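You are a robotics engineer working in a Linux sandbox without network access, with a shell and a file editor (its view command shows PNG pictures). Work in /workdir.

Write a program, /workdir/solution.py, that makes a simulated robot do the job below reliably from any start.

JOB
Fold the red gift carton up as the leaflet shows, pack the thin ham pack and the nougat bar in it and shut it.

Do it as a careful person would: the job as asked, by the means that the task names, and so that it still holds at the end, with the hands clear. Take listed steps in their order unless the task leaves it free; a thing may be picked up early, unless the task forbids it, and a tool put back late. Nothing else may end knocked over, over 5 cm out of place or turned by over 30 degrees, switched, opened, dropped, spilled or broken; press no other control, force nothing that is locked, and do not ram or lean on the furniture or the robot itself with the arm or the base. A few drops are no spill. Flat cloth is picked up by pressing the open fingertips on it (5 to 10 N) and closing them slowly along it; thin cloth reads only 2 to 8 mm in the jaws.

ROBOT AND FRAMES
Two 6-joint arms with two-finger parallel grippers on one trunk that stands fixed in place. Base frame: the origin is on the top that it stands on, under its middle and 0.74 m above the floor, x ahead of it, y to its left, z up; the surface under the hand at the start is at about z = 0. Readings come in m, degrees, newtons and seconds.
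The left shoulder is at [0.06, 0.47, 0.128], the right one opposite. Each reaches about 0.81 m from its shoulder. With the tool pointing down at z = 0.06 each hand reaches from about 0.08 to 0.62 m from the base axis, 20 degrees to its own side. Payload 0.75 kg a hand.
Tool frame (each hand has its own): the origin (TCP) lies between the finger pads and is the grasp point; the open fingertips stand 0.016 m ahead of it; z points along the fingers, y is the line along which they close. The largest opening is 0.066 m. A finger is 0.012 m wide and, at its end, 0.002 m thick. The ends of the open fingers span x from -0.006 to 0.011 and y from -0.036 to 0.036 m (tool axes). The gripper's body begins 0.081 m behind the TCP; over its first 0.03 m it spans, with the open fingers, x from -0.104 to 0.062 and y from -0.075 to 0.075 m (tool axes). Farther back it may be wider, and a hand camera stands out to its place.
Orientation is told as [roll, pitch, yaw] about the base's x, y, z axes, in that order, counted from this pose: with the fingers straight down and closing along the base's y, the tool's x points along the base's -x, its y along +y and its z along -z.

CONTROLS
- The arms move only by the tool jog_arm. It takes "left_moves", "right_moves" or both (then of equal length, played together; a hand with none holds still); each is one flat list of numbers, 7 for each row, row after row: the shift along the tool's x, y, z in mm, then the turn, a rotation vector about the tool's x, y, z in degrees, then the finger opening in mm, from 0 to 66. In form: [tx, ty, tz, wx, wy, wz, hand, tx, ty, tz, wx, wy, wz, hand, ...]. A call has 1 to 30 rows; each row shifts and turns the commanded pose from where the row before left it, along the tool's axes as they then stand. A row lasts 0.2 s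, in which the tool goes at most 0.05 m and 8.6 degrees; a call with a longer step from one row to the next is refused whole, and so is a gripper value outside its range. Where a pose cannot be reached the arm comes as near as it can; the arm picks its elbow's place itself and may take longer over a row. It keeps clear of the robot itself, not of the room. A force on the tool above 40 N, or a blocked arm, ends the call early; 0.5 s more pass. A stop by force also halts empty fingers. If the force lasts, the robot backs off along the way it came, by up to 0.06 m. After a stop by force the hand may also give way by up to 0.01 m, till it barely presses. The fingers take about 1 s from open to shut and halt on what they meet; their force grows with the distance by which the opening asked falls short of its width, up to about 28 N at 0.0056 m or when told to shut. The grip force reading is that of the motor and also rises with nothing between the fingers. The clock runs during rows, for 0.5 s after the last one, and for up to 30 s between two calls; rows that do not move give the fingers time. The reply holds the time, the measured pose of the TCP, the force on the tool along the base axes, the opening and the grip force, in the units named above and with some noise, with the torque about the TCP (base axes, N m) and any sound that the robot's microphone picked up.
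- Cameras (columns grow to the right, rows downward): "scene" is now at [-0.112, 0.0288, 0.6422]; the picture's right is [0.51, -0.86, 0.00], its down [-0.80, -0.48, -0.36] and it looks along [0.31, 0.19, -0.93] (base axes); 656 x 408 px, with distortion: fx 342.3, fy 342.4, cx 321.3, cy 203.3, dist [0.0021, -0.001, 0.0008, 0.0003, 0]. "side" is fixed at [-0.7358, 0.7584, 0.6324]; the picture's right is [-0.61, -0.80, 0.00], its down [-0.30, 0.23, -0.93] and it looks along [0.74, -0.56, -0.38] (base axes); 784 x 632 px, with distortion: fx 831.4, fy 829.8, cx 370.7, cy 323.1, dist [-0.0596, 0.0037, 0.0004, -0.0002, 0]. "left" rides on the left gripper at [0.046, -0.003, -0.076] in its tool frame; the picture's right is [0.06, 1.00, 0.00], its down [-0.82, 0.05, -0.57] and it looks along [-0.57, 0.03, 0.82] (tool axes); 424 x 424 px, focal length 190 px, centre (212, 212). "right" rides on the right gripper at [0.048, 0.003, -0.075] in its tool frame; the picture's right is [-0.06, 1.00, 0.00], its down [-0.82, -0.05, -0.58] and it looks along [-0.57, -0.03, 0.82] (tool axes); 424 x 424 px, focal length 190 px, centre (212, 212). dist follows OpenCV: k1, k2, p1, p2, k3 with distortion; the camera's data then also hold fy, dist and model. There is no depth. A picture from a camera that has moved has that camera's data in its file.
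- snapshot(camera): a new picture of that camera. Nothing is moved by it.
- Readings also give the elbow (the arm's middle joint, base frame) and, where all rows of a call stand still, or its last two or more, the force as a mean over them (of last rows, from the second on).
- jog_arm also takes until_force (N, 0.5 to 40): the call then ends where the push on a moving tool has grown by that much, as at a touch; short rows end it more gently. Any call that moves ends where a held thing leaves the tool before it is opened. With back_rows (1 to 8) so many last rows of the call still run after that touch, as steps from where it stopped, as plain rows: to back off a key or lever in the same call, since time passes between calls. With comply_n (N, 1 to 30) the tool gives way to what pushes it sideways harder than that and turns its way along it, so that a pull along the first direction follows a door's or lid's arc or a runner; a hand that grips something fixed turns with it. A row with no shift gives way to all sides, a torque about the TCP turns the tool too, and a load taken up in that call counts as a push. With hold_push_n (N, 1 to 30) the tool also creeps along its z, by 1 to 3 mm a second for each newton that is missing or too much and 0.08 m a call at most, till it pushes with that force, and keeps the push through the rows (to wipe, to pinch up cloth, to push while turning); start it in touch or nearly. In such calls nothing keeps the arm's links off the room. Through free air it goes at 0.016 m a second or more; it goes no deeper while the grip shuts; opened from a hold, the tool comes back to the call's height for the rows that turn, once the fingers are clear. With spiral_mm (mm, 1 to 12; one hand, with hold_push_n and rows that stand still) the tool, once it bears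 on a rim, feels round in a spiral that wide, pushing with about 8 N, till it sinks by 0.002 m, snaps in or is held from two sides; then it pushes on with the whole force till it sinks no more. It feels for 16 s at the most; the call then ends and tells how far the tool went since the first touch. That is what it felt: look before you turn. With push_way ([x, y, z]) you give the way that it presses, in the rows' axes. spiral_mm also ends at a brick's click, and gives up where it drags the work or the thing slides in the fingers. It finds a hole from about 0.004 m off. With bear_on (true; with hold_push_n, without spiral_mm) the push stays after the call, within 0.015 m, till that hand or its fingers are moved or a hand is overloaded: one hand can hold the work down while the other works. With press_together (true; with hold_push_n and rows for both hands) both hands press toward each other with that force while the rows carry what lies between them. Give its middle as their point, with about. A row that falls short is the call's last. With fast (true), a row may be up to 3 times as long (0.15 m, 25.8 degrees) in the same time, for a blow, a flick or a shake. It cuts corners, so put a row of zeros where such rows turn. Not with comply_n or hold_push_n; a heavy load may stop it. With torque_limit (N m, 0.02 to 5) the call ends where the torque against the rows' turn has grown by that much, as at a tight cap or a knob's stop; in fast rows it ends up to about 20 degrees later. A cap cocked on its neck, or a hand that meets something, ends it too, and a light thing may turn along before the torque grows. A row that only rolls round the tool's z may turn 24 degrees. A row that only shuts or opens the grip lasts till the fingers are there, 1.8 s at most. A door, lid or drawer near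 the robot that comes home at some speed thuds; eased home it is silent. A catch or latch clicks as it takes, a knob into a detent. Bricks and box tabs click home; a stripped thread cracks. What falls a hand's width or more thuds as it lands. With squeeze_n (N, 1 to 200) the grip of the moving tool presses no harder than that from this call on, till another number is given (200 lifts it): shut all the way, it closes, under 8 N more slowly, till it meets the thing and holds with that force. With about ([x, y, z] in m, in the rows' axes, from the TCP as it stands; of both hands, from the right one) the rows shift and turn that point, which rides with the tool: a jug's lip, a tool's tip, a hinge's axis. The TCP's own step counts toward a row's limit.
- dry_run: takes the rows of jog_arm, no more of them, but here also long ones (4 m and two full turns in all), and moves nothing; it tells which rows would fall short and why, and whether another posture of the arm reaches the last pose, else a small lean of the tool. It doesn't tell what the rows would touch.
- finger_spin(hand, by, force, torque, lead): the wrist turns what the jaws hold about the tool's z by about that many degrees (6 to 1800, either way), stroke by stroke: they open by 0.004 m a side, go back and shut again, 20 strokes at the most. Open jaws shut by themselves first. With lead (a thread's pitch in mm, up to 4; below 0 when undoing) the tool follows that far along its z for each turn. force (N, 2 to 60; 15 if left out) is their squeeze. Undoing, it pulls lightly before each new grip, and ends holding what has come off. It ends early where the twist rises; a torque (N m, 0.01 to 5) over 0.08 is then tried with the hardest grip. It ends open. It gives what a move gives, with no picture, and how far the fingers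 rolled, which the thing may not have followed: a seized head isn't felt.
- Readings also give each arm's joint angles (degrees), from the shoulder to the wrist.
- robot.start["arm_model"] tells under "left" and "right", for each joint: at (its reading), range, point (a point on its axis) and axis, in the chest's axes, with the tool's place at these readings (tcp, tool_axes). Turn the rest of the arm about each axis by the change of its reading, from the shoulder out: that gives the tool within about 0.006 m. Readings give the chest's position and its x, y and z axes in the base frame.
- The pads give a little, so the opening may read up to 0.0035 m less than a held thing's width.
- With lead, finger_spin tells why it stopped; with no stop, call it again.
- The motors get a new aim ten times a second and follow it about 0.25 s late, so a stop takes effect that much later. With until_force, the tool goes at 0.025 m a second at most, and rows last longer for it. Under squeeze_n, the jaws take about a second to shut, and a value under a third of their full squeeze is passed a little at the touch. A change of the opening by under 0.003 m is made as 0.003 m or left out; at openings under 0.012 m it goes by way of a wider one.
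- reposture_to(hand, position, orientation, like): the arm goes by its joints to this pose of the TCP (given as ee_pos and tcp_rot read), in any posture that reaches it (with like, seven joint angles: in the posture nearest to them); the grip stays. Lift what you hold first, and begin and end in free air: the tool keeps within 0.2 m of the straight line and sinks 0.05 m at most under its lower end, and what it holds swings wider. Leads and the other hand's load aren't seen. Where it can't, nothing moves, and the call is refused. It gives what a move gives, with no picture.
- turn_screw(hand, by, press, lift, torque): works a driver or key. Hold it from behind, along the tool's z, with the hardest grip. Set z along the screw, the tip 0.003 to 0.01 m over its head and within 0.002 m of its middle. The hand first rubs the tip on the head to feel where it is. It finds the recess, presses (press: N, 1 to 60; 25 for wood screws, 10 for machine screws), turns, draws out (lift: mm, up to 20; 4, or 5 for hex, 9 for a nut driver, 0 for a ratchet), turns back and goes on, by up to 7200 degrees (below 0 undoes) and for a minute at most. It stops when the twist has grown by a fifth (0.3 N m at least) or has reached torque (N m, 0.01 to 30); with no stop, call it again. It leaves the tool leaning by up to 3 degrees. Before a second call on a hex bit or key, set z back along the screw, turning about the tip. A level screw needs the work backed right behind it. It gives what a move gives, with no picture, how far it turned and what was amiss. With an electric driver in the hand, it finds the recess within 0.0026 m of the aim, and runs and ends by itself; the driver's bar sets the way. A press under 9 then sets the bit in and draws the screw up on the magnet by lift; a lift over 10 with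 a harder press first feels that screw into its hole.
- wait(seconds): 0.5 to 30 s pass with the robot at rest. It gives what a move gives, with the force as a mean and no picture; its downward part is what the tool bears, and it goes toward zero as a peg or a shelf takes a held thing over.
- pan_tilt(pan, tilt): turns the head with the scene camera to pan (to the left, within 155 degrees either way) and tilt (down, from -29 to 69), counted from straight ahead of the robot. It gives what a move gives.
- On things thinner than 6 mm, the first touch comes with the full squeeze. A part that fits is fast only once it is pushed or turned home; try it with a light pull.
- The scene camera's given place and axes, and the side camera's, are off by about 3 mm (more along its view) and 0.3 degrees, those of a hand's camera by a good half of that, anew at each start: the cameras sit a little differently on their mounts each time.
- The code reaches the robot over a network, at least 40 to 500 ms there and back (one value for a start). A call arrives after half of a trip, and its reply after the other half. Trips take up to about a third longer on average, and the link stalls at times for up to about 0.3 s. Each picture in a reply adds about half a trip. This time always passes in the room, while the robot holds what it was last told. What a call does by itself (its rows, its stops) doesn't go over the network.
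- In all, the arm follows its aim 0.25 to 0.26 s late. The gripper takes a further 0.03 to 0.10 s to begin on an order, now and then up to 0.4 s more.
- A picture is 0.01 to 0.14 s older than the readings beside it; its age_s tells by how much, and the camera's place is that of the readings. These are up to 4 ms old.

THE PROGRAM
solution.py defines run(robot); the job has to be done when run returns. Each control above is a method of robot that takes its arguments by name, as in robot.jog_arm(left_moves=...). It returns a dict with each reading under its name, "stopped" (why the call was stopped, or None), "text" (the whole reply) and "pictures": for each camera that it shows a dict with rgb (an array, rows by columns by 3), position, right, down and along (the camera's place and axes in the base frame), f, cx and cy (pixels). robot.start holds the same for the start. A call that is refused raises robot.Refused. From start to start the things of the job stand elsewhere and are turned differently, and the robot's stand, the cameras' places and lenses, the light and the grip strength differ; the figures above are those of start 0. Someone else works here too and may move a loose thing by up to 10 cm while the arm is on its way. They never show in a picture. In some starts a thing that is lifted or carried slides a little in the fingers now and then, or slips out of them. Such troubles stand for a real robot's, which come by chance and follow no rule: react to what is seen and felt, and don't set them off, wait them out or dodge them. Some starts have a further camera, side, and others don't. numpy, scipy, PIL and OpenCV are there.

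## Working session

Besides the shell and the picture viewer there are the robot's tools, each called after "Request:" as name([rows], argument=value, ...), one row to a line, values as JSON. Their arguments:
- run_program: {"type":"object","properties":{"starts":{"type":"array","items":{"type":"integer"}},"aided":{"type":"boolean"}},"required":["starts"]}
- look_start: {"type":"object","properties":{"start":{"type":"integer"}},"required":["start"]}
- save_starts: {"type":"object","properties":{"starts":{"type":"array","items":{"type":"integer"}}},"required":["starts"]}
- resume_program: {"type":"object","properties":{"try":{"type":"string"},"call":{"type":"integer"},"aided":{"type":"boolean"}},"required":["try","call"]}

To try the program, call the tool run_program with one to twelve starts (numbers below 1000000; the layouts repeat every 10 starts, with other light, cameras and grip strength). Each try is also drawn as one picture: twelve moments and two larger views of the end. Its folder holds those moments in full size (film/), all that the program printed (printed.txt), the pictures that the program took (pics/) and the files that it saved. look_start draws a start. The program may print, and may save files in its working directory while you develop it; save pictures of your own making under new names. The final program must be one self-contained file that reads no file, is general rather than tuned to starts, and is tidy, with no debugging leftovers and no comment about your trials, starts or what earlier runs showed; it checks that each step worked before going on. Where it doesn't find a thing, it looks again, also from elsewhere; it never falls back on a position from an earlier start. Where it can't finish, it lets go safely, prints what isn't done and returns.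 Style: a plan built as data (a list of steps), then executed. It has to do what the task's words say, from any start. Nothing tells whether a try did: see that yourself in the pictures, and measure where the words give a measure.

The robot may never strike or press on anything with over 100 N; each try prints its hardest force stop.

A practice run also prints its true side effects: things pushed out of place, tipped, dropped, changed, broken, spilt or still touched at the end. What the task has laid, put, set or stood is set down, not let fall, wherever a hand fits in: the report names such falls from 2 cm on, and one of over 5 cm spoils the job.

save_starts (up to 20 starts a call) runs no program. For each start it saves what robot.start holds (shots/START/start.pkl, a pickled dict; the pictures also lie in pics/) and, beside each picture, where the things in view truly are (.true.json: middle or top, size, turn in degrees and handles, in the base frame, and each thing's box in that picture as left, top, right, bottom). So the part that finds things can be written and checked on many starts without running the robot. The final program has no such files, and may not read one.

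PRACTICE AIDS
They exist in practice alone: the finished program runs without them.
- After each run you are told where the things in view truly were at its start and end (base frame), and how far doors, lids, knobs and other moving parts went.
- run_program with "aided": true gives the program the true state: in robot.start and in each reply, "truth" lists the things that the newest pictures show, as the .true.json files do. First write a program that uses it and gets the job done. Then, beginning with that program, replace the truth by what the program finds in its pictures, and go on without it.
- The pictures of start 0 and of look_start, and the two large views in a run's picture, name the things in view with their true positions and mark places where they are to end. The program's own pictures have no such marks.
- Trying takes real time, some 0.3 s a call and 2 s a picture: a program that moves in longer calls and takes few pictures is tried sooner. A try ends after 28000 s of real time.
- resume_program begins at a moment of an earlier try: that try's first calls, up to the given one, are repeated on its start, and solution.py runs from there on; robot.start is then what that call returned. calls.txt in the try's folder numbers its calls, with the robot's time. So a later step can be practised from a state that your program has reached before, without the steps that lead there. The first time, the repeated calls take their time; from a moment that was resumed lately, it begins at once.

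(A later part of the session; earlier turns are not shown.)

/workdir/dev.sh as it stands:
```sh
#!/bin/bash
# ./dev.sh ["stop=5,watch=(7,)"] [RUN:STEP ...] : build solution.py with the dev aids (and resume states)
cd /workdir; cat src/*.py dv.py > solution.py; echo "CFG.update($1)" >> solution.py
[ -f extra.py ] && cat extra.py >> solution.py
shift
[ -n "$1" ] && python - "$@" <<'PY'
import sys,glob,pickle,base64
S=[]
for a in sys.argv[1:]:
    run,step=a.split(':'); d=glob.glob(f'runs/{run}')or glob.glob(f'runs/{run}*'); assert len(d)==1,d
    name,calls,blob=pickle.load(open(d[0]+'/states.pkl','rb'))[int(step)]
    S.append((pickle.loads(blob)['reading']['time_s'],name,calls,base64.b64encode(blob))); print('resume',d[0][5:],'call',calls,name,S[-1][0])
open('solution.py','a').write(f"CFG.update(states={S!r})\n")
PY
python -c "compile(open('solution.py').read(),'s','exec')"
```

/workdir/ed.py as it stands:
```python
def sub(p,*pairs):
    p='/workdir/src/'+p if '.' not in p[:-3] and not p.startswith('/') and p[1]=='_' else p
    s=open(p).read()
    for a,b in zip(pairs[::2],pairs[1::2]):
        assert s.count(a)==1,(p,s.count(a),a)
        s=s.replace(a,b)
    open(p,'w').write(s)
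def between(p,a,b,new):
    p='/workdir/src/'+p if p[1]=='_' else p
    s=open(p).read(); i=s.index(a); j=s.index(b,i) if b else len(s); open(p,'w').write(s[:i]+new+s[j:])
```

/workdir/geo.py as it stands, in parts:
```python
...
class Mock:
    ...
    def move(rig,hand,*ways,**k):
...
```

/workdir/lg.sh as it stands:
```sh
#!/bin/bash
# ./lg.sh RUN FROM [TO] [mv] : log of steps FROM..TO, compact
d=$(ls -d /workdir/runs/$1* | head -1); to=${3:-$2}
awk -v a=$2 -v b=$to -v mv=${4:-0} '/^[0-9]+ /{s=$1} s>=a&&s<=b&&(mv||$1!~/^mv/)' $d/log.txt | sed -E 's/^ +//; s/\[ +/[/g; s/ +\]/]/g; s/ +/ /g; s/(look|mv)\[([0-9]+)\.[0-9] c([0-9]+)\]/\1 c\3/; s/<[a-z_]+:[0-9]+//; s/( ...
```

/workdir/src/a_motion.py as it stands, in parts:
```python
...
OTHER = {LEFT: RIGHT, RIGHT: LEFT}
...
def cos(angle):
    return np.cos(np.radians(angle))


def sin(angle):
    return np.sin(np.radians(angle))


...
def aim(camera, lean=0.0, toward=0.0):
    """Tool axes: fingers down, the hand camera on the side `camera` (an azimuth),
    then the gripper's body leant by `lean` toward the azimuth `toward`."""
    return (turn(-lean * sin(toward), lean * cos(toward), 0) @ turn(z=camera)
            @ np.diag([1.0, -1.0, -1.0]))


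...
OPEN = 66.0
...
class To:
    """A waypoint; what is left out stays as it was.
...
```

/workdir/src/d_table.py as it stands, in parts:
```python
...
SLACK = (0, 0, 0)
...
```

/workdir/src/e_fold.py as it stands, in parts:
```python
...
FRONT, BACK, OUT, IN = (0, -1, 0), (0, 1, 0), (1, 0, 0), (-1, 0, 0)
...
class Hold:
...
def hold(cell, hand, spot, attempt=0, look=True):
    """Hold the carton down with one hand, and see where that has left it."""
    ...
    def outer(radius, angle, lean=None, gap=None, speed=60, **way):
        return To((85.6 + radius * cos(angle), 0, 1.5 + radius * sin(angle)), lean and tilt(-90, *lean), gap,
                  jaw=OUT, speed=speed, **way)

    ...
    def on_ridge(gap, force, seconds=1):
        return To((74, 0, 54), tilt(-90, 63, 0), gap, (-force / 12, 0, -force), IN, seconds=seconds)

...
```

```bash
cd /workdir && cat > /tmp/e.py <<'EOF'
from ed import *
between('e_fold.py','    def on_ridge(gap','''    else:
        cell.move(hand, To((235, 0, 60)''','''    def flatten_wall_top():
        """One finger stands the wall up, so that the other's side can press on its top."""
        def below(radius, angle, **way):
            return To((85.6 + radius * cos(angle), 23, 1.5 + radius * sin(angle)), jaw=OUT, speed=40, **way)

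        def on_top(lean, inward, force, seconds=1):
            return To((72, -23, 58), aim(-45, lean, 0), None, (-inward, 0, -force), IN, seconds=seconds)

        cell.move(hand, To((190, 23, 70), aim(-45, 70, 0), OPEN, jaw=OUT, free=True), To((160, 23, 24), jaw=OUT),
                  below(48, 26), below(44, 45), below(38, 68), below(33, 85, push=(-3, 0, 0)))
        cell.move(hand, on_top(70, 4, 2), on_top(70, 3, 10), on_top(65, 2, 12), on_top(65, 2, 24), To(seconds=5))
        cell.move(hand, on_top(70, 3, 4), below(36, 85, push=SLACK), outer(40, 86, (50, 8), 56, speed=40),
                  outer(40, 86, (30, 16), 50, speed=40))

    hold(cell, OTHER[hand], spot, attempt)
    clicks, panels = cell.clicks, [f"{hand} {panel}" for panel in ("outer wall", "wall top", "inner wall")]
    if cell.folds.get(panels[2]):       # rolled before, and sprung half open
        flatten_wall_top()
''')
EOF
python - < /tmp/e.py; sed -n '60,140p' geo.py
```

```text
    return {k:v for k,v in out.items() if v<lim}
def draw(poses,gaps,ang,place,views=((0,89),(0,0),(90,0),(35,30)),size=330,scale=.75):
    F=[]; Rc=turn(z=place[2]); c=np.array([place[0],place[1],0])
    for m,(W,R,t) in carton(ang,place).items(): F.append((W@R.T+t,(60,60,220)))
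    for h,(p,R) in poses.items():
        for k,V in grip_parts(gaps[h]).items(): F.append((V@R.T+p,(200,120,60) if h==LEFT else (60,160,60)))
    ims=[]
    for az,el in views:
        im=np.full((size,size,3),255,np.uint8); M=turn(x=el-90)@turn(z=-az); T=[]
        for V,col in F:
            U=((V-c)@Rc-[0,20,80])@M.T; H=ConvexHull(U,qhull_options='QJ')
            T+=[(U[s],col,e) for s,e in zip(H.simplices,H.equations) if e[2]>0]
        zb=np.full((size,size),-1e9)
        for U,col,e in T:
            m=np.zeros((size,size),np.uint8); cv2.fillConvexPoly(m,np.c_[size/2+U[:,0]*scale,size/2-U[:,1]*scale].round().astype(np.int32),1); y,x=np.nonzero(m)
            z=np.clip(-(e[0]*(x-size/2)/scale+e[1]*(size/2-y)/scale+e[3])/max(e[2],1e-3),U[:,2].min(),U[:,2].max()); k=z>zb[y,x]; zb[y[k],x[k]]=z[k]; im[y[k],x[k]]=np.array(col)*(.65+.35*(e[:3]@[.4,.6,.7]))
        ims.append(im)
    return np.hstack(ims)
class Refused(Exception): pass
SHORT={'front':'F','back':'B','lid':'lid','tuck':'tuck'}
for s_ in ('left','right'):
    for n_,k_ in (('front ear','fe'),('back ear','be'),('outer wall','o'),('wall top','t'),('inner wall','i'),('wing','w')): SHORT[s_+' '+n_]=s_[0].upper()+k_
class Mock:
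    Refused=Refused
    def __init__(s,n):
        s.start=pickle.load(open(f'/workdir/shots/{n}/start.pkl','rb')); s.t=0; s.n=0; s.rig=None; s.bad=[]
        s.q={h:np.delete(s.start[h+'_joint angles'],2)*JOINT_SIGN[h] for h in SIDE}; s.o={h:66. for h in SIDE}; s.cmd={h:forward(h,s.q[h]) for h in SIDE}; s.text=''
    def rep(s):
        s.n+=1; r=dict(stopped=None,text=s.text,pictures={},time_s=round(s.t,1))
        for h in SIDE:
            q=s.rig.arms[h].q-s.rig.arms[h].offset if s.rig else s.q[h]; p,R=forward(h,q); r[h+'_ee_pos']=list((p-R@FINGERTIP)/1000); r[h+'_tcp_rot']=list(Rotation.from_matrix(R@POINTING_DOWN).as_euler('xyz',degrees=True))
            r[h+'_wrist_force']=[0,0,0];r[h+'_wrist_torque']=[0,0,0];r[h+'_gripper_width']=max(8,s.o[h])/1000;r[h+'_gripper_force']=0
            r[h+'_joint angles']=list(np.insert(q*JOINT_SIGN[h],2,0))
        return r
    def jog_arm(s,left_moves=None,right_moves=None,**k):
        for h,m in ((LEFT,left_moves),(RIGHT,right_moves)):
            if m is None: continue
            m=np.reshape(m,(-1,7)); assert len(m)<=30
            for row in m:
                assert np.linalg.norm(row[:3])<=50 and np.linalg.norm(row[3:6])<=8.6 and 0<=row[6]<=66.0001,(h,row)
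                p,R=s.cmd[h]; R2=R@turn(*row[3:6]); s.cmd[h]=(p-R@FINGERTIP+R@row[:3]+R2@FINGERTIP,R2); W=np.array([7,4,8,7,4,7]); JOINT_LOW[:]-=W; JOINT_HIGH[:]+=W; q=inverse(h,*s.cmd[h]); JOINT_LOW[:]+=W; JOINT_HIGH[:]-=W
                if q is None: s.bad.append((h,s.cmd[h][0].round()))
                else: s.q[h]=q
                s.o[h]=row[6]
        s.t+=.7+.2*len(left_moves or right_moves)/7; return s.rep()
    def reposture_to(s,hand,position,orientation,like=None):
        R=Rotation.from_euler('xyz',orientation,degrees=True).as_matrix()@POINTING_DOWN; s.cmd[hand]=(np.array(position)*1000+R@FINGERTIP,R); return s.rep()
    def snapshot(s,camera): s.t+=.4; return dict(pictures={camera:s.start['pictures'][camera]})
    def pan_tilt(s,**k): return s.rep()
    def wait(s,seconds): s.t+=seconds; return s.rep()
def where():
    f=sys._getframe(2); o=[]
    while f.f_code.co_filename.endswith(('_motion.py','_cell.py','_table.py','_fold.py','_plan.py')): o.append(f'{f.f_code.co_name}:{f.f_lineno}'); f=f.f_back
    return '<'.join(o[:3])
_cm=Arm.command; _mv=Rig.move
def simulate(place,first=6,last=99,clear=True,verbose=False,goods={'ham pack':(90,255,90),'nougat bar':(90,-255,90)},offs=None):
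    m=Mock(0); cell=Cell(m); m.rig=cell; shots=[]; trace=[]; lim=np.full(6,999.)
    for h in SIDE:
        if offs is not None: cell.arms[h].offset=offs[h]; cell.arms[h].adopt(cell.reading)
    def look(s,loose=None,cameras=None): s.shape={**flat_blank(place),**s.folds}; s.use_carton_frame(); return s.shape
    Cell.look=look; G=globals(); G['check_grip']=G['check_fold']=lambda *a:None; G['offset_of']=lambda *a:0.; G['goods_picture']=lambda c,p:p; G['slide_blank']=lambda *a:None; Rig.has_room=lambda *a:True
    Cell.picture=lambda s,c:None
    Goods.find=lambda s,p,mid,reach,*a:(1,np.array(goods[s.name],float)) if reach!=45 else (0,None)
    cell.places={g:np.array(goods[g.name],float) for g in (HAM,NOUGAT)}
    real=_cm
    def command(a,q,push): trace.append((q.copy(),a.gap)); return real(a,q,push)
    def move(rig,hand,*ways,**k):
        trace.clear(); before=(rig.arms[hand].q,rig.arms[hand].gap); Arm.command=command
        try: _mv(rig,hand,*ways,**k)
        finally: Arm.command=real
        tr=[before]+trace; n=len(tr); worst={}; w=where(); ang={SHORT[k]:v for k,v in rig.folds.items() if k in SHORT}; o=OTHER[hand]
        Q=np.array([t[0] for t in tr]); np.minimum(lim,np.minimum(Q-JOINT_LOW,JOINT_HIGH-Q).min(0),out=lim)
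        for i in (list(range(1,n,2))+[n-1]) if clear else [n-1]:
            P={hand:forward(hand,tr[i][0]),o:forward(o,rig.arms[o].q)}; W={hand:tr[i][1],o:rig.arms[o].gap}
            if clear:
                for k,v in clearances(P,W,ang,place).items():
                    if v<worst.get(k,(99,))[0]: worst[k]=(v,i)
        free=any(x.free for x in ways)
        skip=lambda k: 'finger' in k[0] and not k[1].startswith('r.') and k[1]!='post' and '-f' not in sys.argv and not free
        out=' '.join(f'{a}/{b}:{v:.0f}@{i}' for (a,b),(v,i) in worst.items() if not skip((a,b)) and (a[0]==hand[0] or b.startswith('r.')) and (v<5 or '-a' in sys.argv or b.startswith('r.')))
        if out or verbose: print(f'  {len(shots)} {w} {hand[0]} n={n-1}{" free" if free else ""}',out,*([tr[-1][0].round().astype(int)] if verbose else []))
```

```bash
cd /workdir && sed -n '140,175p' geo.py
```

```text
        if out or verbose: print(f'  {len(shots)} {w} {hand[0]} n={n-1}{" free" if free else ""}',out,*([tr[-1][0].round().astype(int)] if verbose else []))
        shots.append((P,W,ang,place))
    Rig.move=move
    cell.look()
    cell.anchor(); [cell.park(h) for h in SIDE]
    m.text='heard: click'; fails=[]
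    for i,(name,action,args) in enumerate(PLAN):
        if first<=i<=last:
            t=m.t
            if clear: print(i,name)
            try: action(cell,0,*args)
            except Failed as e:
                import traceback; tb=traceback.extract_tb(e.__traceback__); fails.append((name,[f'{f.name}:{f.lineno}' for f in tb[1:3]],str(e)))
                if clear: print('   FAIL',fails[-1])
            if m.bad: fails.append((name,'cmd unreachable',m.bad[0])); m.bad=[]
    withdraw(cell)
    pickle.dump(shots,open('/workdir/v/shots.pkl','wb'))
    return fails,round(m.t),m.n,lim
if __name__=='__main__':
    a=[x for x in sys.argv[1:] if '=' not in x and not x[1:2].isalpha()]; kw=dict(x.split('=') for x in sys.argv[1:] if '=' in x)
    print(simulate(np.array(list(map(float,a))) if a else WORK_PLACE,int(kw.get('from',6)),int(kw.get('to',99)),'-q' not in sys.argv,'-v' in sys.argv))
```

```bash
cd /workdir && python - <<'EOF'
from ed import *
sub('/workdir/geo.py',"            try: action(cell,0,*args)\n","            if '-r' in sys.argv and action is close_end: cell.folds[args[0]+' inner wall']=70\n            try: action(cell,0,*args)\n")
EOF
python geo.py -r -a from=7 to=17 2>&1 | grep -A14 "close the" | grep "flatten\|close the\|FAIL" | cut -c1-250; python geo.py -r -q from=7 to=17 | tail -1; for y in -96 -78; do python geo.py 300 0 $y -r -q from=7 to=17 | tail -1; done
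```

```text
12 close the right end
  42 flatten_wall_top:223<close_end:232 r n=42 free r.fingerB/Ri:-1@35 r.fingerB/Rbe:3@42
  43 flatten_wall_top:225<close_end:232 r n=45 r.rail/table:6@5
  44 flatten_wall_top:226<close_end:232 r n=23 r.rail/table:6@5
17 close the left end
  78 flatten_wall_top:223<close_end:232 l n=44 free l.fingerA/Li:-1@35 l.fingerA/Lbe:3@44
  79 flatten_wall_top:225<close_end:232 l n=45 l.rail/table:6@5
  80 flatten_wall_top:226<close_end:232 l n=23 l.rail/table:6@5
([], 410, 119, array([87.3, 19.9, 23.9, 45.1,  5.9, 11.1]))
([], 416, 120, array([86.3, 15.9, 15.5, 28.4,  2.5,  0. ]))
([], 412, 120, array([89.5,  9.8, 20. , 11.8,  0. ,  2.2]))
```

```bash
cd /workdir && ./dev.sh "steps=1,attempts=1,folds={12:{'right outer wall':50,'right wall top':55,'right inner wall':36}}" 060_start44:12
```

```text
resume 060_start44 call 253 close the right end 727.4
```

Request:
resume_program(try="060_start44", call=280, aided=true)

```text
start 44: the program ran to its end; ended at 870 s after 26 calls; force stops 0; side effects: gift is still touched; picture: runs/069_start44/film.png
truly, at the start (base frame, m): red gift carton middle [0.231, 0.181, 0.002], turned 82.0 degrees; thin ham pack middle [0.265, 0.525, 0.009], turned -87.0 degrees; red gift carton inside top [0.227, 0.181, 0.003], turned 82.0 degrees; nougat bar middle [0.285, -0.136, 0.008], turned -24.0 degrees; sealing ring middle [0.31, -0.49, 0.005], turned -90.0 degrees; barrel lid middle [0.31, -0.405, 0.014], turned -90.0 degrees; nozzle holder middle [0.312, -0.572, 0.016], turned -80.0 degrees; round nozzle middle [0.215, -0.437, 0.029], turned -90.0 degrees; star nozzle middle [0.215, -0.502, 0.029], turned -90.0 degrees; nozzle block middle [0.215, -0.532, 0.027], turned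 -90.0 degrees; flat nozzle middle [0.215, -0.567, 0.029], turned -90.0 degrees; red gift carton right inner wall middle [0.254, 0.351, 0.002], turned to -0.0 degrees (shut 90.0, open 0.0); red gift carton right wall top middle [0.25, 0.322, 0.002], turned to -0.0 degrees (shut 90.0, open 0.0); red gift carton right front ear middle [0.312, 0.272, 0.002], turned to -0.0 degrees (shut 90.0, open 0.0); red gift carton right outer wall middle [0.246, 0.292, 0.002], turned to -0.0 degrees (shut 90.0, open 0.0); red gift carton right back ear middle [0.177, 0.29, 0.002], turned to 0.0 degrees (shut 90.0, open 0.0)
truly, at the end (base frame, m): red gift carton middle [0.302, -0.01, 0.002], turned -86.0 degrees; thin ham pack middle [0.265, 0.525, 0.009], turned -87.0 degrees; red gift carton inside top [0.306, -0.01, 0.003], turned -86.0 degrees; nougat bar middle [0.083, -0.254, 0.008], turned 90.0 degrees; red gift carton left outer wall middle [0.295, 0.102, 0.002], turned to 1.0 degrees (shut 90.0, open 0.0); red gift carton left back ear middle [0.34, 0.094, 0.026], turned to -0.9 degrees (shut 90.0, open 0.0); red gift carton left front ear middle [0.249, 0.088, 0.026], turned to -8.9 degrees (shut 90.0, open 0.0); red gift carton left wall top middle [0.293, 0.132, 0.003], turned to 0.8 degrees (shut 90.0, open 0.0); red gift carton left inner wall middle [0.291, 0.161, 0.003], turned to -0.0 degrees (shut 90.0, open 0.0); red gift carton left lid wing middle [0.337, 0.086, 0.096], turned to -0.0 degrees (shut 90.0, open 0.0); red gift carton front wall middle [0.258, -0.013, 0.028], turned to 88.5 degrees (shut 90.0, open 0.0); red gift carton back wall middle [0.346, -0.007, 0.028], turned to 88.2 degrees (shut 90.0, open 0.0); red gift carton lid middle [0.343,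 -0.007, 0.096], turned to 8.1 degrees (shut 90.0, open 0.0); red gift carton right lid wing middle [0.349, -0.1, 0.096], turned to -0.0 degrees (shut 90.0, open 0.0); red gift carton right wall top middle [0.308, -0.092, 0.055], turned to 83.8 degrees (shut 90.0, open 0.0); red gift carton right front ear middle [0.282, -0.094, 0.027], turned to 89.3 degrees (shut 90.0, open 0.0)
truly, parts that move: red gift carton right inner wall turns from 90 (shut) to 0 (open) degrees: -0 at the start, -0 to 111.1 on the way, 94.9 at the end; red gift carton right wall top turns from 90 (shut) to 0 (open) degrees: -0 at the start, -0 to 85.6 on the way, 83.8 at the end; red gift carton right front ear turns from 90 (shut) to 0 (open) degrees: -0 at the start, -0 to 90.8 on the way, 89.3 at the end; red gift carton right outer wall turns from 90 (shut) to 0 (open) degrees: -0 at the start, -0 to 90.5 on the way, 89.5 at the end; red gift carton right back ear turns from 90 (shut) to 0 (open) degrees: 0 at the start, 0 to 91.1 on the way, 89.2 at the end; red gift carton left inner wall turns from 90 (shut) to 0 (open) degrees: 0 at the start, 0 to 0 on the way, -0 at the end; red gift carton left lid wing turns from 90 (shut) to 0 (open) degrees: -0.1 at the start, -0.1 to -0 on the way, -0 at the end; red gift carton right lid wing turns from 90 (shut) to 0 (open) degrees: -0.1 at the start, -0.1 to -0 on the way, -0 at the end
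```

```bash
cd /workdir && W=170 ./lg.sh 069 12 12 1 | sed 's/|H.*F[0-9]*//; s/<<lambda>:[0-9]*//' | grep -v "hold\|release\|rest\|withdraw\|park" | head -30
```

```text
12 close the right end [802.4 c255 cpu0]
c262 flatten_wall_top:1316 r to[80 -0 56] e[-0 -0.1 0.2] F[5 -2 1] w65.9 Ro=90 
c264 flatten_wall_top:1318 r to[82 0 37] e[0.2 1.6 -1.6] F[-2 2 16] w65.9 Rfe=89 Rbe=88 Ro=87 Rt=84 Ri=56 
c265 flatten_wall_top:1319 r to[67 -2 54] e[1.9 0.1 -3.2] F[4 -2 0] w49.8 Rt=49 Ri=58 
c266 close_end:1336 r to[66 1 45] e[1.8 0.7 -2.1] F[4 -2 1] w49.8 Ro=84 
c267 close_end:1339 r to[75 0 13] e[0.4 -3.9 -4.6] F[1 0 2] w29.4 Ro=88 Rt=63 Ri=97 
c268 make_up:337 r to[75 0 13] e[0.2 -3.2 -4.1] F[-1 -0 0] w29.4 
c269 close_end:1342 r to[82 0 16] e[0.3 -1.7 -4.6] F[-2 1 -4] w9.0 Lo=2 Ro=90 Rt=69 Ri=111 
c270 close_end:1343 r to[82 0 16] e[0.3 -2 -4.3] F[-1 0 -5] w9.0 
c271 close_end:1344 r to[82 0 7] e[1 -2.3 -2.8] F[1 -1 22] w9.0 
c272 close_end:1345 r to[82 -0 7] e[0.4 -1.4 -2.6] F[0 1 1] w28.3 Ri=108 
c273 close_end:1346 r to[130 -50 100] e[-0.3 0.2 -2.7] F[-3 2 -1] w28.3 
look c276 check_fold:1166 err[-3.9 5.5 0.6] n182/0.83 ~B:79 ~lid:3 ~Ro:89 
!! 865.2 jog_arm close_end:1351 heard: click 
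c277 close_end:1351 r to[74 -5 59] e[0.4 -3.9 1.2] F[2 -2 25] w0.0 F=88 Rt=86 Ri=95 
c278 close_end:1353 r to[130 -40 100] e[-0.7 0.4 -1.7] F[-2 3 -2] w0.0 B=88 Rt=84 
STOP
```

```bash
cd /workdir && rm -rf keep/src_069 && cp -r src keep/src_069 && ./dev.sh "hands=0"
```

```text
(no output)
```

Request:
run_program(starts=[44,45,32,69,55,42,43,49,50,51,56,57], aided=true)

```text
start 44: the program ran to its end; ended at 1348 s after 497 calls; force stops 0; side effects: none; picture: runs/070_start44/film.png
truly, at the start (base frame, m): red gift carton middle [0.231, 0.181, 0.002], turned 82.0 degrees; thin ham pack middle [0.265, 0.525, 0.009], turned -87.0 degrees; red gift carton inside top [0.227, 0.181, 0.003], turned 82.0 degrees; nougat bar middle [0.285, -0.136, 0.008], turned -24.0 degrees; sealing ring middle [0.31, -0.49, 0.005], turned -90.0 degrees; barrel lid middle [0.31, -0.405, 0.014], turned -90.0 degrees; nozzle holder middle [0.312, -0.572, 0.016], turned -80.0 degrees; round nozzle middle [0.215, -0.437, 0.029], turned -90.0 degrees; star nozzle middle [0.215, -0.502, 0.029], turned -90.0 degrees; nozzle block middle [0.215, -0.532, 0.027], turned -90.0 degrees; flat nozzle middle [0.215, -0.567, 0.029], turned -90.0 degrees; red gift carton right inner wall middle [0.254, 0.351, 0.002], turned to -0.0 degrees (shut 90.0, open 0.0); red gift carton right wall top middle [0.25, 0.322, 0.002], turned to -0.0 degrees (shut 90.0, open 0.0); red gift carton right front ear middle [0.312, 0.272, 0.002], turned to -0.0 degrees (shut 90.0, open 0.0); red gift carton right outer wall middle [0.246, 0.292, 0.002], turned to -0.0 degrees (shut 90.0, open 0.0); red gift carton right back ear middle [0.177, 0.29, 0.002], turned to 0.0 degrees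 (shut 90.0, open 0.0)
truly, at the end (base frame, m): red gift carton middle [0.303, -0.028, 0.002], turned -88.0 degrees; thin ham pack middle [0.305, -0.034, 0.012], turned 90.0 degrees; red gift carton inside top [0.307, -0.028, 0.003], turned -88.0 degrees; nougat bar middle [0.306, -0.028, 0.028], turned 91.0 degrees; barrel lid middle [0.31, -0.405, 0.014], turned -90.0 degrees; round nozzle middle [0.215, -0.437, 0.029], turned -90.0 degrees; sealing ring middle [0.31, -0.49, 0.005], turned -90.0 degrees; star nozzle middle [0.215, -0.502, 0.029], turned -90.0 degrees; red gift carton right wall top middle [0.306, -0.111, 0.054], turned to 94.3 degrees (shut 90.0, open 0.0); nozzle block middle [0.215, -0.532, 0.027], turned -90.0 degrees; red gift carton right outer wall middle [0.306, -0.114, 0.028], turned to 89.5 degrees (shut 90.0, open 0.0); nozzle holder middle [0.312, -0.572, 0.016], turned -80.0 degrees; red gift carton right front ear middle [0.28, -0.112, 0.027], turned to 89.3 degrees (shut 90.0, open 0.0); red gift carton right back ear middle [0.33, -0.11, 0.026], turned to 89.3 degrees (shut 90.0, open 0.0); red gift carton right inner wall middle [0.306, -0.107, 0.028], turned to 84.9 degrees (shut 90.0, open 0.0); flat nozzle middle [0.215, -0.567, 0.029], turned -90.0 degrees
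truly, parts that move: red gift carton right inner wall turns from 90 (shut) to 0 (open) degrees: -0 at the start, -1.6 to 109.4 on the way, 84.9 at the end; red gift carton right wall top turns from 90 (shut) to 0 (open) degrees: -0 at the start, -0.6 to 95.1 on the way, 94.3 at the end; red gift carton right front ear turns from 90 (shut) to 0 (open) degrees: -0 at the start, -24.6 to 158 on the way, 89.3 at the end; red gift carton right outer wall turns from 90 (shut) to 0 (open) degrees: -0 at the start, -0 to 90.6 on the way, 89.5 at the end; red gift carton right back ear turns from 90 (shut) to 0 (open) degrees: 0 at the start, -1.2 to 167.6 on the way, 89.3 at the end; red gift carton front wall turns from 90 (shut) to 0 (open) degrees: 0 at the start, 0 to 145 on the way, 89 at the end; red gift carton right lid wing turns from 90 (shut) to 0 (open) degrees: 0 at the start, 0 to 162.8 on the way, 91.9 at the end; red gift carton back wall turns from 90 (shut) to 0 (open) degrees: -0 at the start, -0.1 to 91.5 on the way, 91.4 at the end

start 45: the program ran to its end; ended at 1170 s after 457 calls; force stops 0; side effects: none; picture: runs/070_start45/film.png
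truly, at the start (base frame, m): red gift carton middle [0.352, 0.146, 0.002], turned -37.0 degrees; thin ham pack middle [0.128, 0.218, 0.009], turned 68.0 degrees; red gift carton inside top [0.355, 0.149, 0.003], turned -37.0 degrees; nougat bar middle [0.291, -0.198, 0.008], turned 113.0 degrees; red gift carton right front ear middle [0.391, 0.03, 0.002], turned to -0.0 degrees (shut 90.0, open 0.0); red gift carton front wall middle [0.31, 0.09, 0.002], turned to 0.0 degrees (shut 90.0, open 0.0); red gift carton right outer wall middle [0.442, 0.077, 0.002], turned to -0.0 degrees (shut 90.0, open 0.0); red gift carton right wall top middle [0.465, 0.059, 0.002], turned to -0.0 degrees (shut 90.0, open 0.0); red gift carton right inner wall middle [0.488, 0.041, 0.002], turned to -0.0 degrees (shut 90.0, open 0.0); red gift carton right back ear middle [0.474, 0.138, 0.002], turned to 0.0 degrees (shut 90.0, open 0.0); red gift carton left front ear middle [0.231, 0.153, 0.002], turned to -0.0 degrees (shut 90.0, open 0.0); red gift carton left outer wall middle [0.263, 0.214, 0.002], turned to -0.0 degrees (shut 90.0, open 0.0); red gift carton left wall top middle [0.24, 0.232, 0.002], turned to -0.0 degrees (shut 90.0, open 0.0); red gift carton left inner wall middle [0.216, 0.25, 0.002], turned to -0.0 degrees (shut 90.0, open 0.0); red gift carton left back ear middle [0.314, 0.261, 0.002], turned to 0.0 degrees (shut 90.0, open 0.0); red gift carton back wall middle [0.395, 0.201, 0.002], turned to -0.0 degrees (shut 90.0, open 0.0)
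truly, at the end (base frame, m): red gift carton middle [0.311, -0.009, 0.002], turned -85.0 degrees; red gift carton inside top [0.315, -0.008, 0.003], turned -85.0 degrees; nougat bar middle [0.315, -0.01, 0.028], turned 94.0 degrees; barrel lid middle [0.31, -0.505, 0.014], turned -90.0 degrees; round nozzle middle [0.215, -0.538, 0.029], turned -90.0 degrees; red gift carton right wall top middle [0.318, -0.091, 0.054], turned to 93.6 degrees (shut 90.0, open 0.0); red gift carton right outer wall middle [0.319, -0.095, 0.028], turned to 89.5 degrees (shut 90.0, open 0.0); red gift carton right front ear middle [0.293, -0.093, 0.027], turned to 89.3 degrees (shut 90.0, open 0.0); red gift carton right inner wall middle [0.318, -0.087, 0.028], turned to 85.6 degrees (shut 90.0, open 0.0); red gift carton right back ear middle [0.343, -0.089, 0.026], turned to 89.3 degrees (shut 90.0, open 0.0); red gift carton right lid wing middle [0.319, -0.081, 0.034], turned to 94.8 degrees (shut 90.0, open 0.0); red gift carton left wall top middle [0.304, 0.074, 0.054], turned to 94.0 degrees (shut 90.0, open 0.0); red gift carton left outer wall middle [0.304, 0.077, 0.028], turned to 89.5 degrees (shut 90.0, open 0.0); sealing ring middle [0.31, -0.59, 0.005], turned -90.0 degrees; red gift carton left back ear middle [0.329, 0.076, 0.026], turned to 89.3 degrees (shut 90.0, open 0.0); red gift carton left front ear middle [0.279, 0.071, 0.027], turned to 89.3 degrees (shut 90.0, open 0.0)
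truly, parts that move: red gift carton right front ear turns from 90 (shut) to 0 (open) degrees: -0 at the start, -22.8 to 156 on the way, 89.3 at the end; red gift carton front wall turns from 90 (shut) to 0 (open) degrees: 0 at the start, 0 to 144.4 on the way, 89 at the end; red gift carton right outer wall turns from 90 (shut) to 0 (open) degrees: -0 at the start, -0 to 90.5 on the way, 89.5 at the end; red gift carton right wall top turns from 90 (shut) to 0 (open) degrees: -0 at the start, -0.1 to 94.8 on the way, 93.6 at the end; red gift carton right inner wall turns from 90 (shut) to 0 (open) degrees: -0 at the start, -1.6 to 109.3 on the way, 85.6 at the end; red gift carton right back ear turns from 90 (shut) to 0 (open) degrees: 0 at the start, -1.1 to 151.5 on the way, 89.3 at the end; red gift carton left front ear turns from 90 (shut) to 0 (open) degrees: -0 at the start, -22.8 to 156 on the way, 89.3 at the end; red gift carton left outer wall turns from 90 (shut) to 0 (open) degrees: -0 at the start, -0.2 to 90.6 on the way, 89.5 at the end

start 32: the program ran to its end; ended at 1181 s after 439 calls; force stops 0; side effects: none; picture: runs/070_start32/film.png
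truly, at the start (base frame, m): red gift carton middle [0.17, 0.224, 0.002], turned -43.0 degrees; thin ham pack middle [0.202, 0.451, 0.009], turned 166.0 degrees; red gift carton inside top [0.173, 0.227, 0.003], turned -43.0 degrees; nougat bar middle [0.043, -0.119, 0.008], turned -24.0 degrees; barrel lid middle [0.31, -0.405, 0.014], turned -90.0 degrees; sealing ring middle [0.31, -0.49, 0.005], turned -90.0 degrees; nozzle holder middle [0.312, -0.572, 0.016], turned -80.0 degrees; round nozzle middle [0.215, -0.437, 0.029], turned -90.0 degrees; star nozzle middle [0.215, -0.502, 0.029], turned -90.0 degrees; nozzle block middle [0.215, -0.532, 0.027], turned -90.0 degrees; flat nozzle middle [0.215, -0.567, 0.029], turned -90.0 degrees; red gift carton tuck flap middle [0.309, 0.372, 0.002], turned to -0.0 degrees (shut 90.0, open 0.0); red gift carton left lid wing middle [0.197, 0.388, 0.002], turned to 0.0 degrees (shut 90.0, open 0.0); red gift carton lid middle [0.265, 0.325, 0.002], turned to -0.0 degrees (shut 90.0, open 0.0); red gift carton back wall middle [0.218, 0.275, 0.002], turned to -0.0 degrees (shut 90.0, open 0.0); red gift carton left back ear middle [0.143, 0.343, 0.002], turned to 0.0 degrees (shut 90.0, open 0.0)
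truly, at the end (base frame, m): red gift carton middle [0.314, -0.016, 0.002], turned -88.0 degrees; thin ham pack middle [0.32, -0.017, 0.012], turned 91.0 degrees; red gift carton inside top [0.318, -0.016, 0.003], turned -88.0 degrees; nougat bar middle [0.318, -0.017, 0.028], turned -88.0 degrees; barrel lid middle [0.31, -0.405, 0.014], turned -90.0 degrees; round nozzle middle [0.215, -0.437, 0.029], turned -90.0 degrees; sealing ring middle [0.31, -0.49, 0.005], turned -90.0 degrees; star nozzle middle [0.215, -0.502, 0.029], turned -90.0 degrees; red gift carton right wall top middle [0.318, -0.098, 0.054], turned to 93.2 degrees (shut 90.0, open 0.0); nozzle block middle [0.215, -0.532, 0.027], turned -90.0 degrees; nozzle holder middle [0.312, -0.572, 0.016], turned -80.0 degrees; red gift carton right outer wall middle [0.318, -0.102, 0.028], turned to 89.5 degrees (shut 90.0, open 0.0); flat nozzle middle [0.215, -0.567, 0.029], turned -90.0 degrees; red gift carton right front ear middle [0.292, -0.099, 0.027], turned to 89.3 degrees (shut 90.0, open 0.0); red gift carton right inner wall middle [0.318, -0.095, 0.028], turned to 86.0 degrees (shut 90.0, open 0.0); red gift carton right back ear middle [0.342, -0.097, 0.026], turned to 89.3 degrees (shut 90.0, open 0.0)
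truly, parts that move: red gift carton tuck flap turns from 90 (shut) to 0 (open) degrees: -0 at the start, -4.5 to 117.3 on the way, 88 at the end; red gift carton left lid wing turns from 90 (shut) to 0 (open) degrees: 0 at the start, 0 to 161 on the way, 93.8 at the end; red gift carton lid turns from 90 (shut) to 0 (open) degrees: -0 at the start, -65.6 to 91.5 on the way, 91.5 at the end; red gift carton back wall turns from 90 (shut) to 0 (open) degrees: -0 at the start, -0 to 91.5 on the way, 91.4 at the end; red gift carton left back ear turns from 90 (shut) to 0 (open) degrees: 0 at the start, -4.5 to 160.6 on the way, 89.3 at the end; red gift carton right lid wing turns from 90 (shut) to 0 (open) degrees: 0 at the start, 0 to 162.4 on the way, 91.1 at the end; red gift carton right back ear turns from 90 (shut) to 0 (open) degrees: 0 at the start, -1.1 to 157.9 on the way, 89.3 at the end; red gift carton right outer wall turns from 90 (shut) to 0 (open) degrees: -0 at the start, -0 to 90.8 on the way, 89.5 at the end

start 69: the program ran to its end; ended at 880 s after 308 calls; force stops 0; side effects: none; picture: runs/070_start69/film.png
truly, at the start (base frame, m): red gift carton middle [0.306, 0.181, 0.002], turned 121.0 degrees; thin ham pack middle [0.32, 0.498, 0.009], turned 95.0 degrees; red gift carton inside top [0.302, 0.179, 0.003], turned 121.0 degrees; nougat bar middle [0.31, -0.115, 0.008], turned -114.0 degrees; sealing ring middle [0.31, -0.49, 0.005], turned -90.0 degrees; barrel lid middle [0.31, -0.405, 0.014], turned -90.0 degrees; nozzle holder middle [0.312, -0.572, 0.016], turned -80.0 degrees; star nozzle middle [0.215, -0.502, 0.029], turned -90.0 degrees; round nozzle middle [0.215, -0.437, 0.029], turned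 -90.0 degrees; nozzle block middle [0.215, -0.532, 0.027], turned -90.0 degrees; flat nozzle middle [0.215, -0.567, 0.029], turned -90.0 degrees; red gift carton right front ear middle [0.313, 0.302, 0.002], turned to -0.0 degrees (shut 90.0, open 0.0); red gift carton right inner wall middle [0.218, 0.328, 0.002], turned to -0.0 degrees (shut 90.0, open 0.0); red gift carton right wall top middle [0.233, 0.303, 0.002], turned to -0.0 degrees (shut 90.0, open 0.0); red gift carton right outer wall middle [0.248, 0.277, 0.002], turned to -0.0 degrees (shut 90.0, open 0.0); red gift carton front wall middle [0.366, 0.216, 0.002], turned to 0.0 degrees (shut 90.0, open 0.0)
truly, at the end (base frame, m): red gift carton middle [0.308, -0.006, 0.002], turned -88.0 degrees; thin ham pack middle [0.32, 0.498, 0.009], turned 95.0 degrees; red gift carton inside top [0.312, -0.006, 0.003], turned -88.0 degrees; nougat bar middle [0.09, -0.252, 0.008], turned -89.0 degrees; barrel lid middle [0.31, -0.405, 0.014], turned -90.0 degrees; round nozzle middle [0.215, -0.437, 0.029], turned -90.0 degrees; sealing ring middle [0.31, -0.49, 0.005], turned -90.0 degrees; red gift carton right inner wall middle [0.314, -0.177, 0.003], turned to -0.7 degrees (shut 90.0, open 0.0); star nozzle middle [0.215, -0.502, 0.029], turned -90.0 degrees; red gift carton right lid wing middle [0.364, -0.097, 0.095], turned to -0.0 degrees (shut 90.0, open 0.0); red gift carton left inner wall middle [0.302, 0.165, 0.002], turned to 0.1 degrees (shut 90.0, open 0.0); red gift carton right wall top middle [0.313, -0.148, 0.002], turned to 2.4 degrees (shut 90.0, open 0.0); red gift carton left lid wing middle [0.358, 0.089, 0.095], turned to -0.0 degrees (shut 90.0, open 0.0); red gift carton left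 wall top middle [0.303, 0.136, 0.002], turned to 0.0 degrees (shut 90.0, open 0.0); nozzle block middle [0.215, -0.532, 0.027], turned -90.0 degrees; red gift carton right outer wall middle [0.312, -0.119, 0.002], turned to 0.0 degrees (shut 90.0, open 0.0)
truly, parts that move: red gift carton right front ear turns from 90 (shut) to 0 (open) degrees: -0 at the start, -21.7 to 158.1 on the way, 90.7 at the end; red gift carton right inner wall turns from 90 (shut) to 0 (open) degrees: -0 at the start, -0.8 to 0.1 on the way, -0.7 at the end; red gift carton right wall top turns from 90 (shut) to 0 (open) degrees: -0 at the start, -0.6 to 2.4 on the way, 2.4 at the end; red gift carton right outer wall turns from 90 (shut) to 0 (open) degrees: -0 at the start, -0 to 3.2 on the way, 0 at the end; red gift carton front wall turns from 90 (shut) to 0 (open) degrees: 0 at the start, 0 to 144 on the way, 81.2 at the end; red gift carton right back ear turns from 90 (shut) to 0 (open) degrees: 0 at the start, -1.1 to 156.3 on the way, 91.9 at the end; red gift carton back wall turns from 90 (shut) to 0 (open) degrees: -0 at the start, -0 to 86.2 on the way, 80 at the end; red gift carton right lid wing turns from 90 (shut) to 0 (open) degrees: 0 at the start, 0 to 0.2 on the way, -0 at the end
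NOT DONE lift the right end flap

start 55: the program ran to its end; ended at 1119 s after 427 calls; force stops 0; side effects: none; picture: runs/070_start55/film.png
truly, at the start (base frame, m): red gift carton middle [0.352, 0.146, 0.002], turned -37.0 degrees; thin ham pack middle [0.128, 0.218, 0.009], turned 68.0 degrees; red gift carton inside top [0.355, 0.149, 0.003], turned -37.0 degrees; nougat bar middle [0.291, -0.198, 0.008], turned 113.0 degrees; red gift carton right front ear middle [0.391, 0.03, 0.002], turned to -0.0 degrees (shut 90.0, open 0.0); red gift carton front wall middle [0.31, 0.09, 0.002], turned to 0.0 degrees (shut 90.0, open 0.0); red gift carton right outer wall middle [0.442, 0.077, 0.002], turned to -0.0 degrees (shut 90.0, open 0.0); red gift carton right wall top middle [0.465, 0.059, 0.002], turned to -0.0 degrees (shut 90.0, open 0.0); red gift carton right inner wall middle [0.488, 0.041, 0.002], turned to -0.0 degrees (shut 90.0, open 0.0); red gift carton left back ear middle [0.314, 0.261, 0.002], turned to 0.0 degrees (shut 90.0, open 0.0); red gift carton left lid wing middle [0.363, 0.312, 0.002], turned to 0.0 degrees (shut 90.0, open 0.0); red gift carton left outer wall middle [0.263, 0.214, 0.002], turned to -0.0 degrees (shut 90.0, open 0.0); red gift carton left wall top middle [0.24, 0.232, 0.002], turned to -0.0 degrees (shut 90.0, open 0.0); red gift carton left inner wall middle [0.216, 0.25, 0.002], turned to -0.0 degrees (shut 90.0, open 0.0); red gift carton right back ear middle [0.474, 0.138, 0.002], turned to 0.0 degrees (shut 90.0, open 0.0); red gift carton back wall middle [0.395, 0.201, 0.002], turned to -0.0 degrees (shut 90.0, open 0.0)
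truly, at the end (base frame, m): red gift carton middle [0.318, -0.017, 0.002], turned -85.0 degrees; thin ham pack middle [0.321, -0.02, 0.012], turned 95.0 degrees; red gift carton inside top [0.322, -0.016, 0.003], turned -85.0 degrees; nougat bar middle [0.324, -0.015, 0.028], turned 94.0 degrees; barrel lid middle [0.31, -0.505, 0.014], turned -90.0 degrees; red gift carton right wall top middle [0.324, -0.099, 0.054], turned to 93.4 degrees (shut 90.0, open 0.0); round nozzle middle [0.215, -0.538, 0.029], turned -90.0 degrees; red gift carton right outer wall middle [0.325, -0.102, 0.028], turned to 89.5 degrees (shut 90.0, open 0.0); red gift carton right front ear middle [0.299, -0.101, 0.027], turned to 89.3 degrees (shut 90.0, open 0.0); red gift carton right inner wall middle [0.324, -0.095, 0.028], turned to 85.8 degrees (shut 90.0, open 0.0); red gift carton right back ear middle [0.349, -0.097, 0.026], turned to 89.3 degrees (shut 90.0, open 0.0); red gift carton right lid wing middle [0.325, -0.09, 0.034], turned to 92.1 degrees (shut 90.0, open 0.0); red gift carton left wall top middle [0.311, 0.066, 0.054], turned to 94.3 degrees (shut 90.0, open 0.0); sealing ring middle [0.31, -0.59, 0.005], turned -90.0 degrees; red gift carton left outer wall middle [0.311, 0.069, 0.028], turned to 89.5 degrees (shut 90.0, open 0.0); red gift carton left back ear middle [0.335, 0.068, 0.026], turned to 89.3 degrees (shut 90.0, open 0.0)
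truly, parts that move: red gift carton right front ear turns from 90 (shut) to 0 (open) degrees: -0 at the start, -27.9 to 158.4 on the way, 89.3 at the end; red gift carton front wall turns from 90 (shut) to 0 (open) degrees: 0 at the start, 0 to 146.7 on the way, 89 at the end; red gift carton right outer wall turns from 90 (shut) to 0 (open) degrees: -0 at the start, -0 to 90.5 on the way, 89.5 at the end; red gift carton right wall top turns from 90 (shut) to 0 (open) degrees: -0 at the start, -0.2 to 94.8 on the way, 93.4 at the end; red gift carton right inner wall turns from 90 (shut) to 0 (open) degrees: -0 at the start, -1.1 to 109.4 on the way, 85.8 at the end; red gift carton left back ear turns from 90 (shut) to 0 (open) degrees: 0 at the start, -2.9 to 155.1 on the way, 89.3 at the end; red gift carton left lid wing turns from 90 (shut) to 0 (open) degrees: 0 at the start, -0.2 to 161.2 on the way, 93.9 at the end; red gift carton left outer wall turns from 90 (shut) to 0 (open) degrees: -0 at the start, -0.2 to 90.5 on the way, 89.5 at the end

start 42: the program ran to its end; ended at 1070 s after 414 calls; force stops 0; side effects: none; picture: runs/070_start42/film.png
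truly, at the start (base frame, m): red gift carton middle [0.17, 0.224, 0.002], turned -43.0 degrees; thin ham pack middle [0.202, 0.451, 0.009], turned 166.0 degrees; red gift carton inside top [0.173, 0.227, 0.003], turned -43.0 degrees; nougat bar middle [0.043, -0.119, 0.008], turned -24.0 degrees; barrel lid middle [0.31, -0.405, 0.014], turned -90.0 degrees; sealing ring middle [0.31, -0.49, 0.005], turned -90.0 degrees; nozzle holder middle [0.312, -0.572, 0.016], turned -80.0 degrees; round nozzle middle [0.215, -0.437, 0.029], turned -90.0 degrees; star nozzle middle [0.215, -0.502, 0.029], turned -90.0 degrees; nozzle block middle [0.215, -0.532, 0.027], turned -90.0 degrees; flat nozzle middle [0.215, -0.567, 0.029], turned -90.0 degrees; red gift carton tuck flap middle [0.309, 0.372, 0.002], turned to -0.0 degrees (shut 90.0, open 0.0); red gift carton lid middle [0.265, 0.325, 0.002], turned to -0.0 degrees (shut 90.0, open 0.0); red gift carton left lid wing middle [0.197, 0.388, 0.002], turned to 0.0 degrees (shut 90.0, open 0.0); red gift carton right lid wing middle [0.333, 0.261, 0.002], turned to 0.0 degrees (shut 90.0, open 0.0); red gift carton back wall middle [0.218, 0.275, 0.002], turned to -0.0 degrees (shut 90.0, open 0.0)
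truly, at the end (base frame, m): red gift carton middle [0.303, -0.004, 0.002], turned -90.0 degrees; thin ham pack middle [0.306, -0.007, 0.012], turned 90.0 degrees; red gift carton inside top [0.307, -0.004, 0.003], turned -90.0 degrees; nougat bar middle [0.306, -0.005, 0.028], turned -90.0 degrees; barrel lid middle [0.31, -0.405, 0.014], turned -90.0 degrees; round nozzle middle [0.215, -0.437, 0.029], turned -90.0 degrees; sealing ring middle [0.31, -0.49, 0.005], turned -90.0 degrees; star nozzle middle [0.215, -0.502, 0.029], turned -90.0 degrees; nozzle block middle [0.215, -0.532, 0.027], turned -90.0 degrees; red gift carton right wall top middle [0.303, -0.086, 0.054], turned to 93.7 degrees (shut 90.0, open 0.0); nozzle holder middle [0.312, -0.572, 0.016], turned -80.0 degrees; flat nozzle middle [0.215, -0.567, 0.029], turned -90.0 degrees; red gift carton left wall top middle [0.302, 0.079, 0.054], turned to 94.0 degrees (shut 90.0, open 0.0); red gift carton right outer wall middle [0.303, -0.09, 0.028], turned to 89.5 degrees (shut 90.0, open 0.0); red gift carton right back ear middle [0.328, -0.086, 0.026], turned to 89.3 degrees (shut 90.0, open 0.0); red gift carton right inner wall middle [0.303, -0.083, 0.028], turned to 85.5 degrees (shut 90.0, open 0.0)
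truly, parts that move: red gift carton tuck flap turns from 90 (shut) to 0 (open) degrees: -0 at the start, -2.9 to 103.8 on the way, 88 at the end; red gift carton lid turns from 90 (shut) to 0 (open) degrees: -0 at the start, -61.5 to 91.5 on the way, 91.5 at the end; red gift carton left lid wing turns from 90 (shut) to 0 (open) degrees: 0 at the start, -0.1 to 158.1 on the way, 92.1 at the end; red gift carton right lid wing turns from 90 (shut) to 0 (open) degrees: 0 at the start, -0.1 to 160.2 on the way, 93.3 at the end; red gift carton back wall turns from 90 (shut) to 0 (open) degrees: -0 at the start, -0 to 91.5 on the way, 91.4 at the end; red gift carton right back ear turns from 90 (shut) to 0 (open) degrees: 0 at the start, -1.1 to 155.8 on the way, 89.3 at the end; red gift carton left back ear turns from 90 (shut) to 0 (open) degrees: 0 at the start, -4.1 to 156.1 on the way, 89.3 at the end; red gift carton right outer wall turns from 90 (shut) to 0 (open) degrees: -0 at the start, -0 to 90.5 on the way, 89.5 at the end

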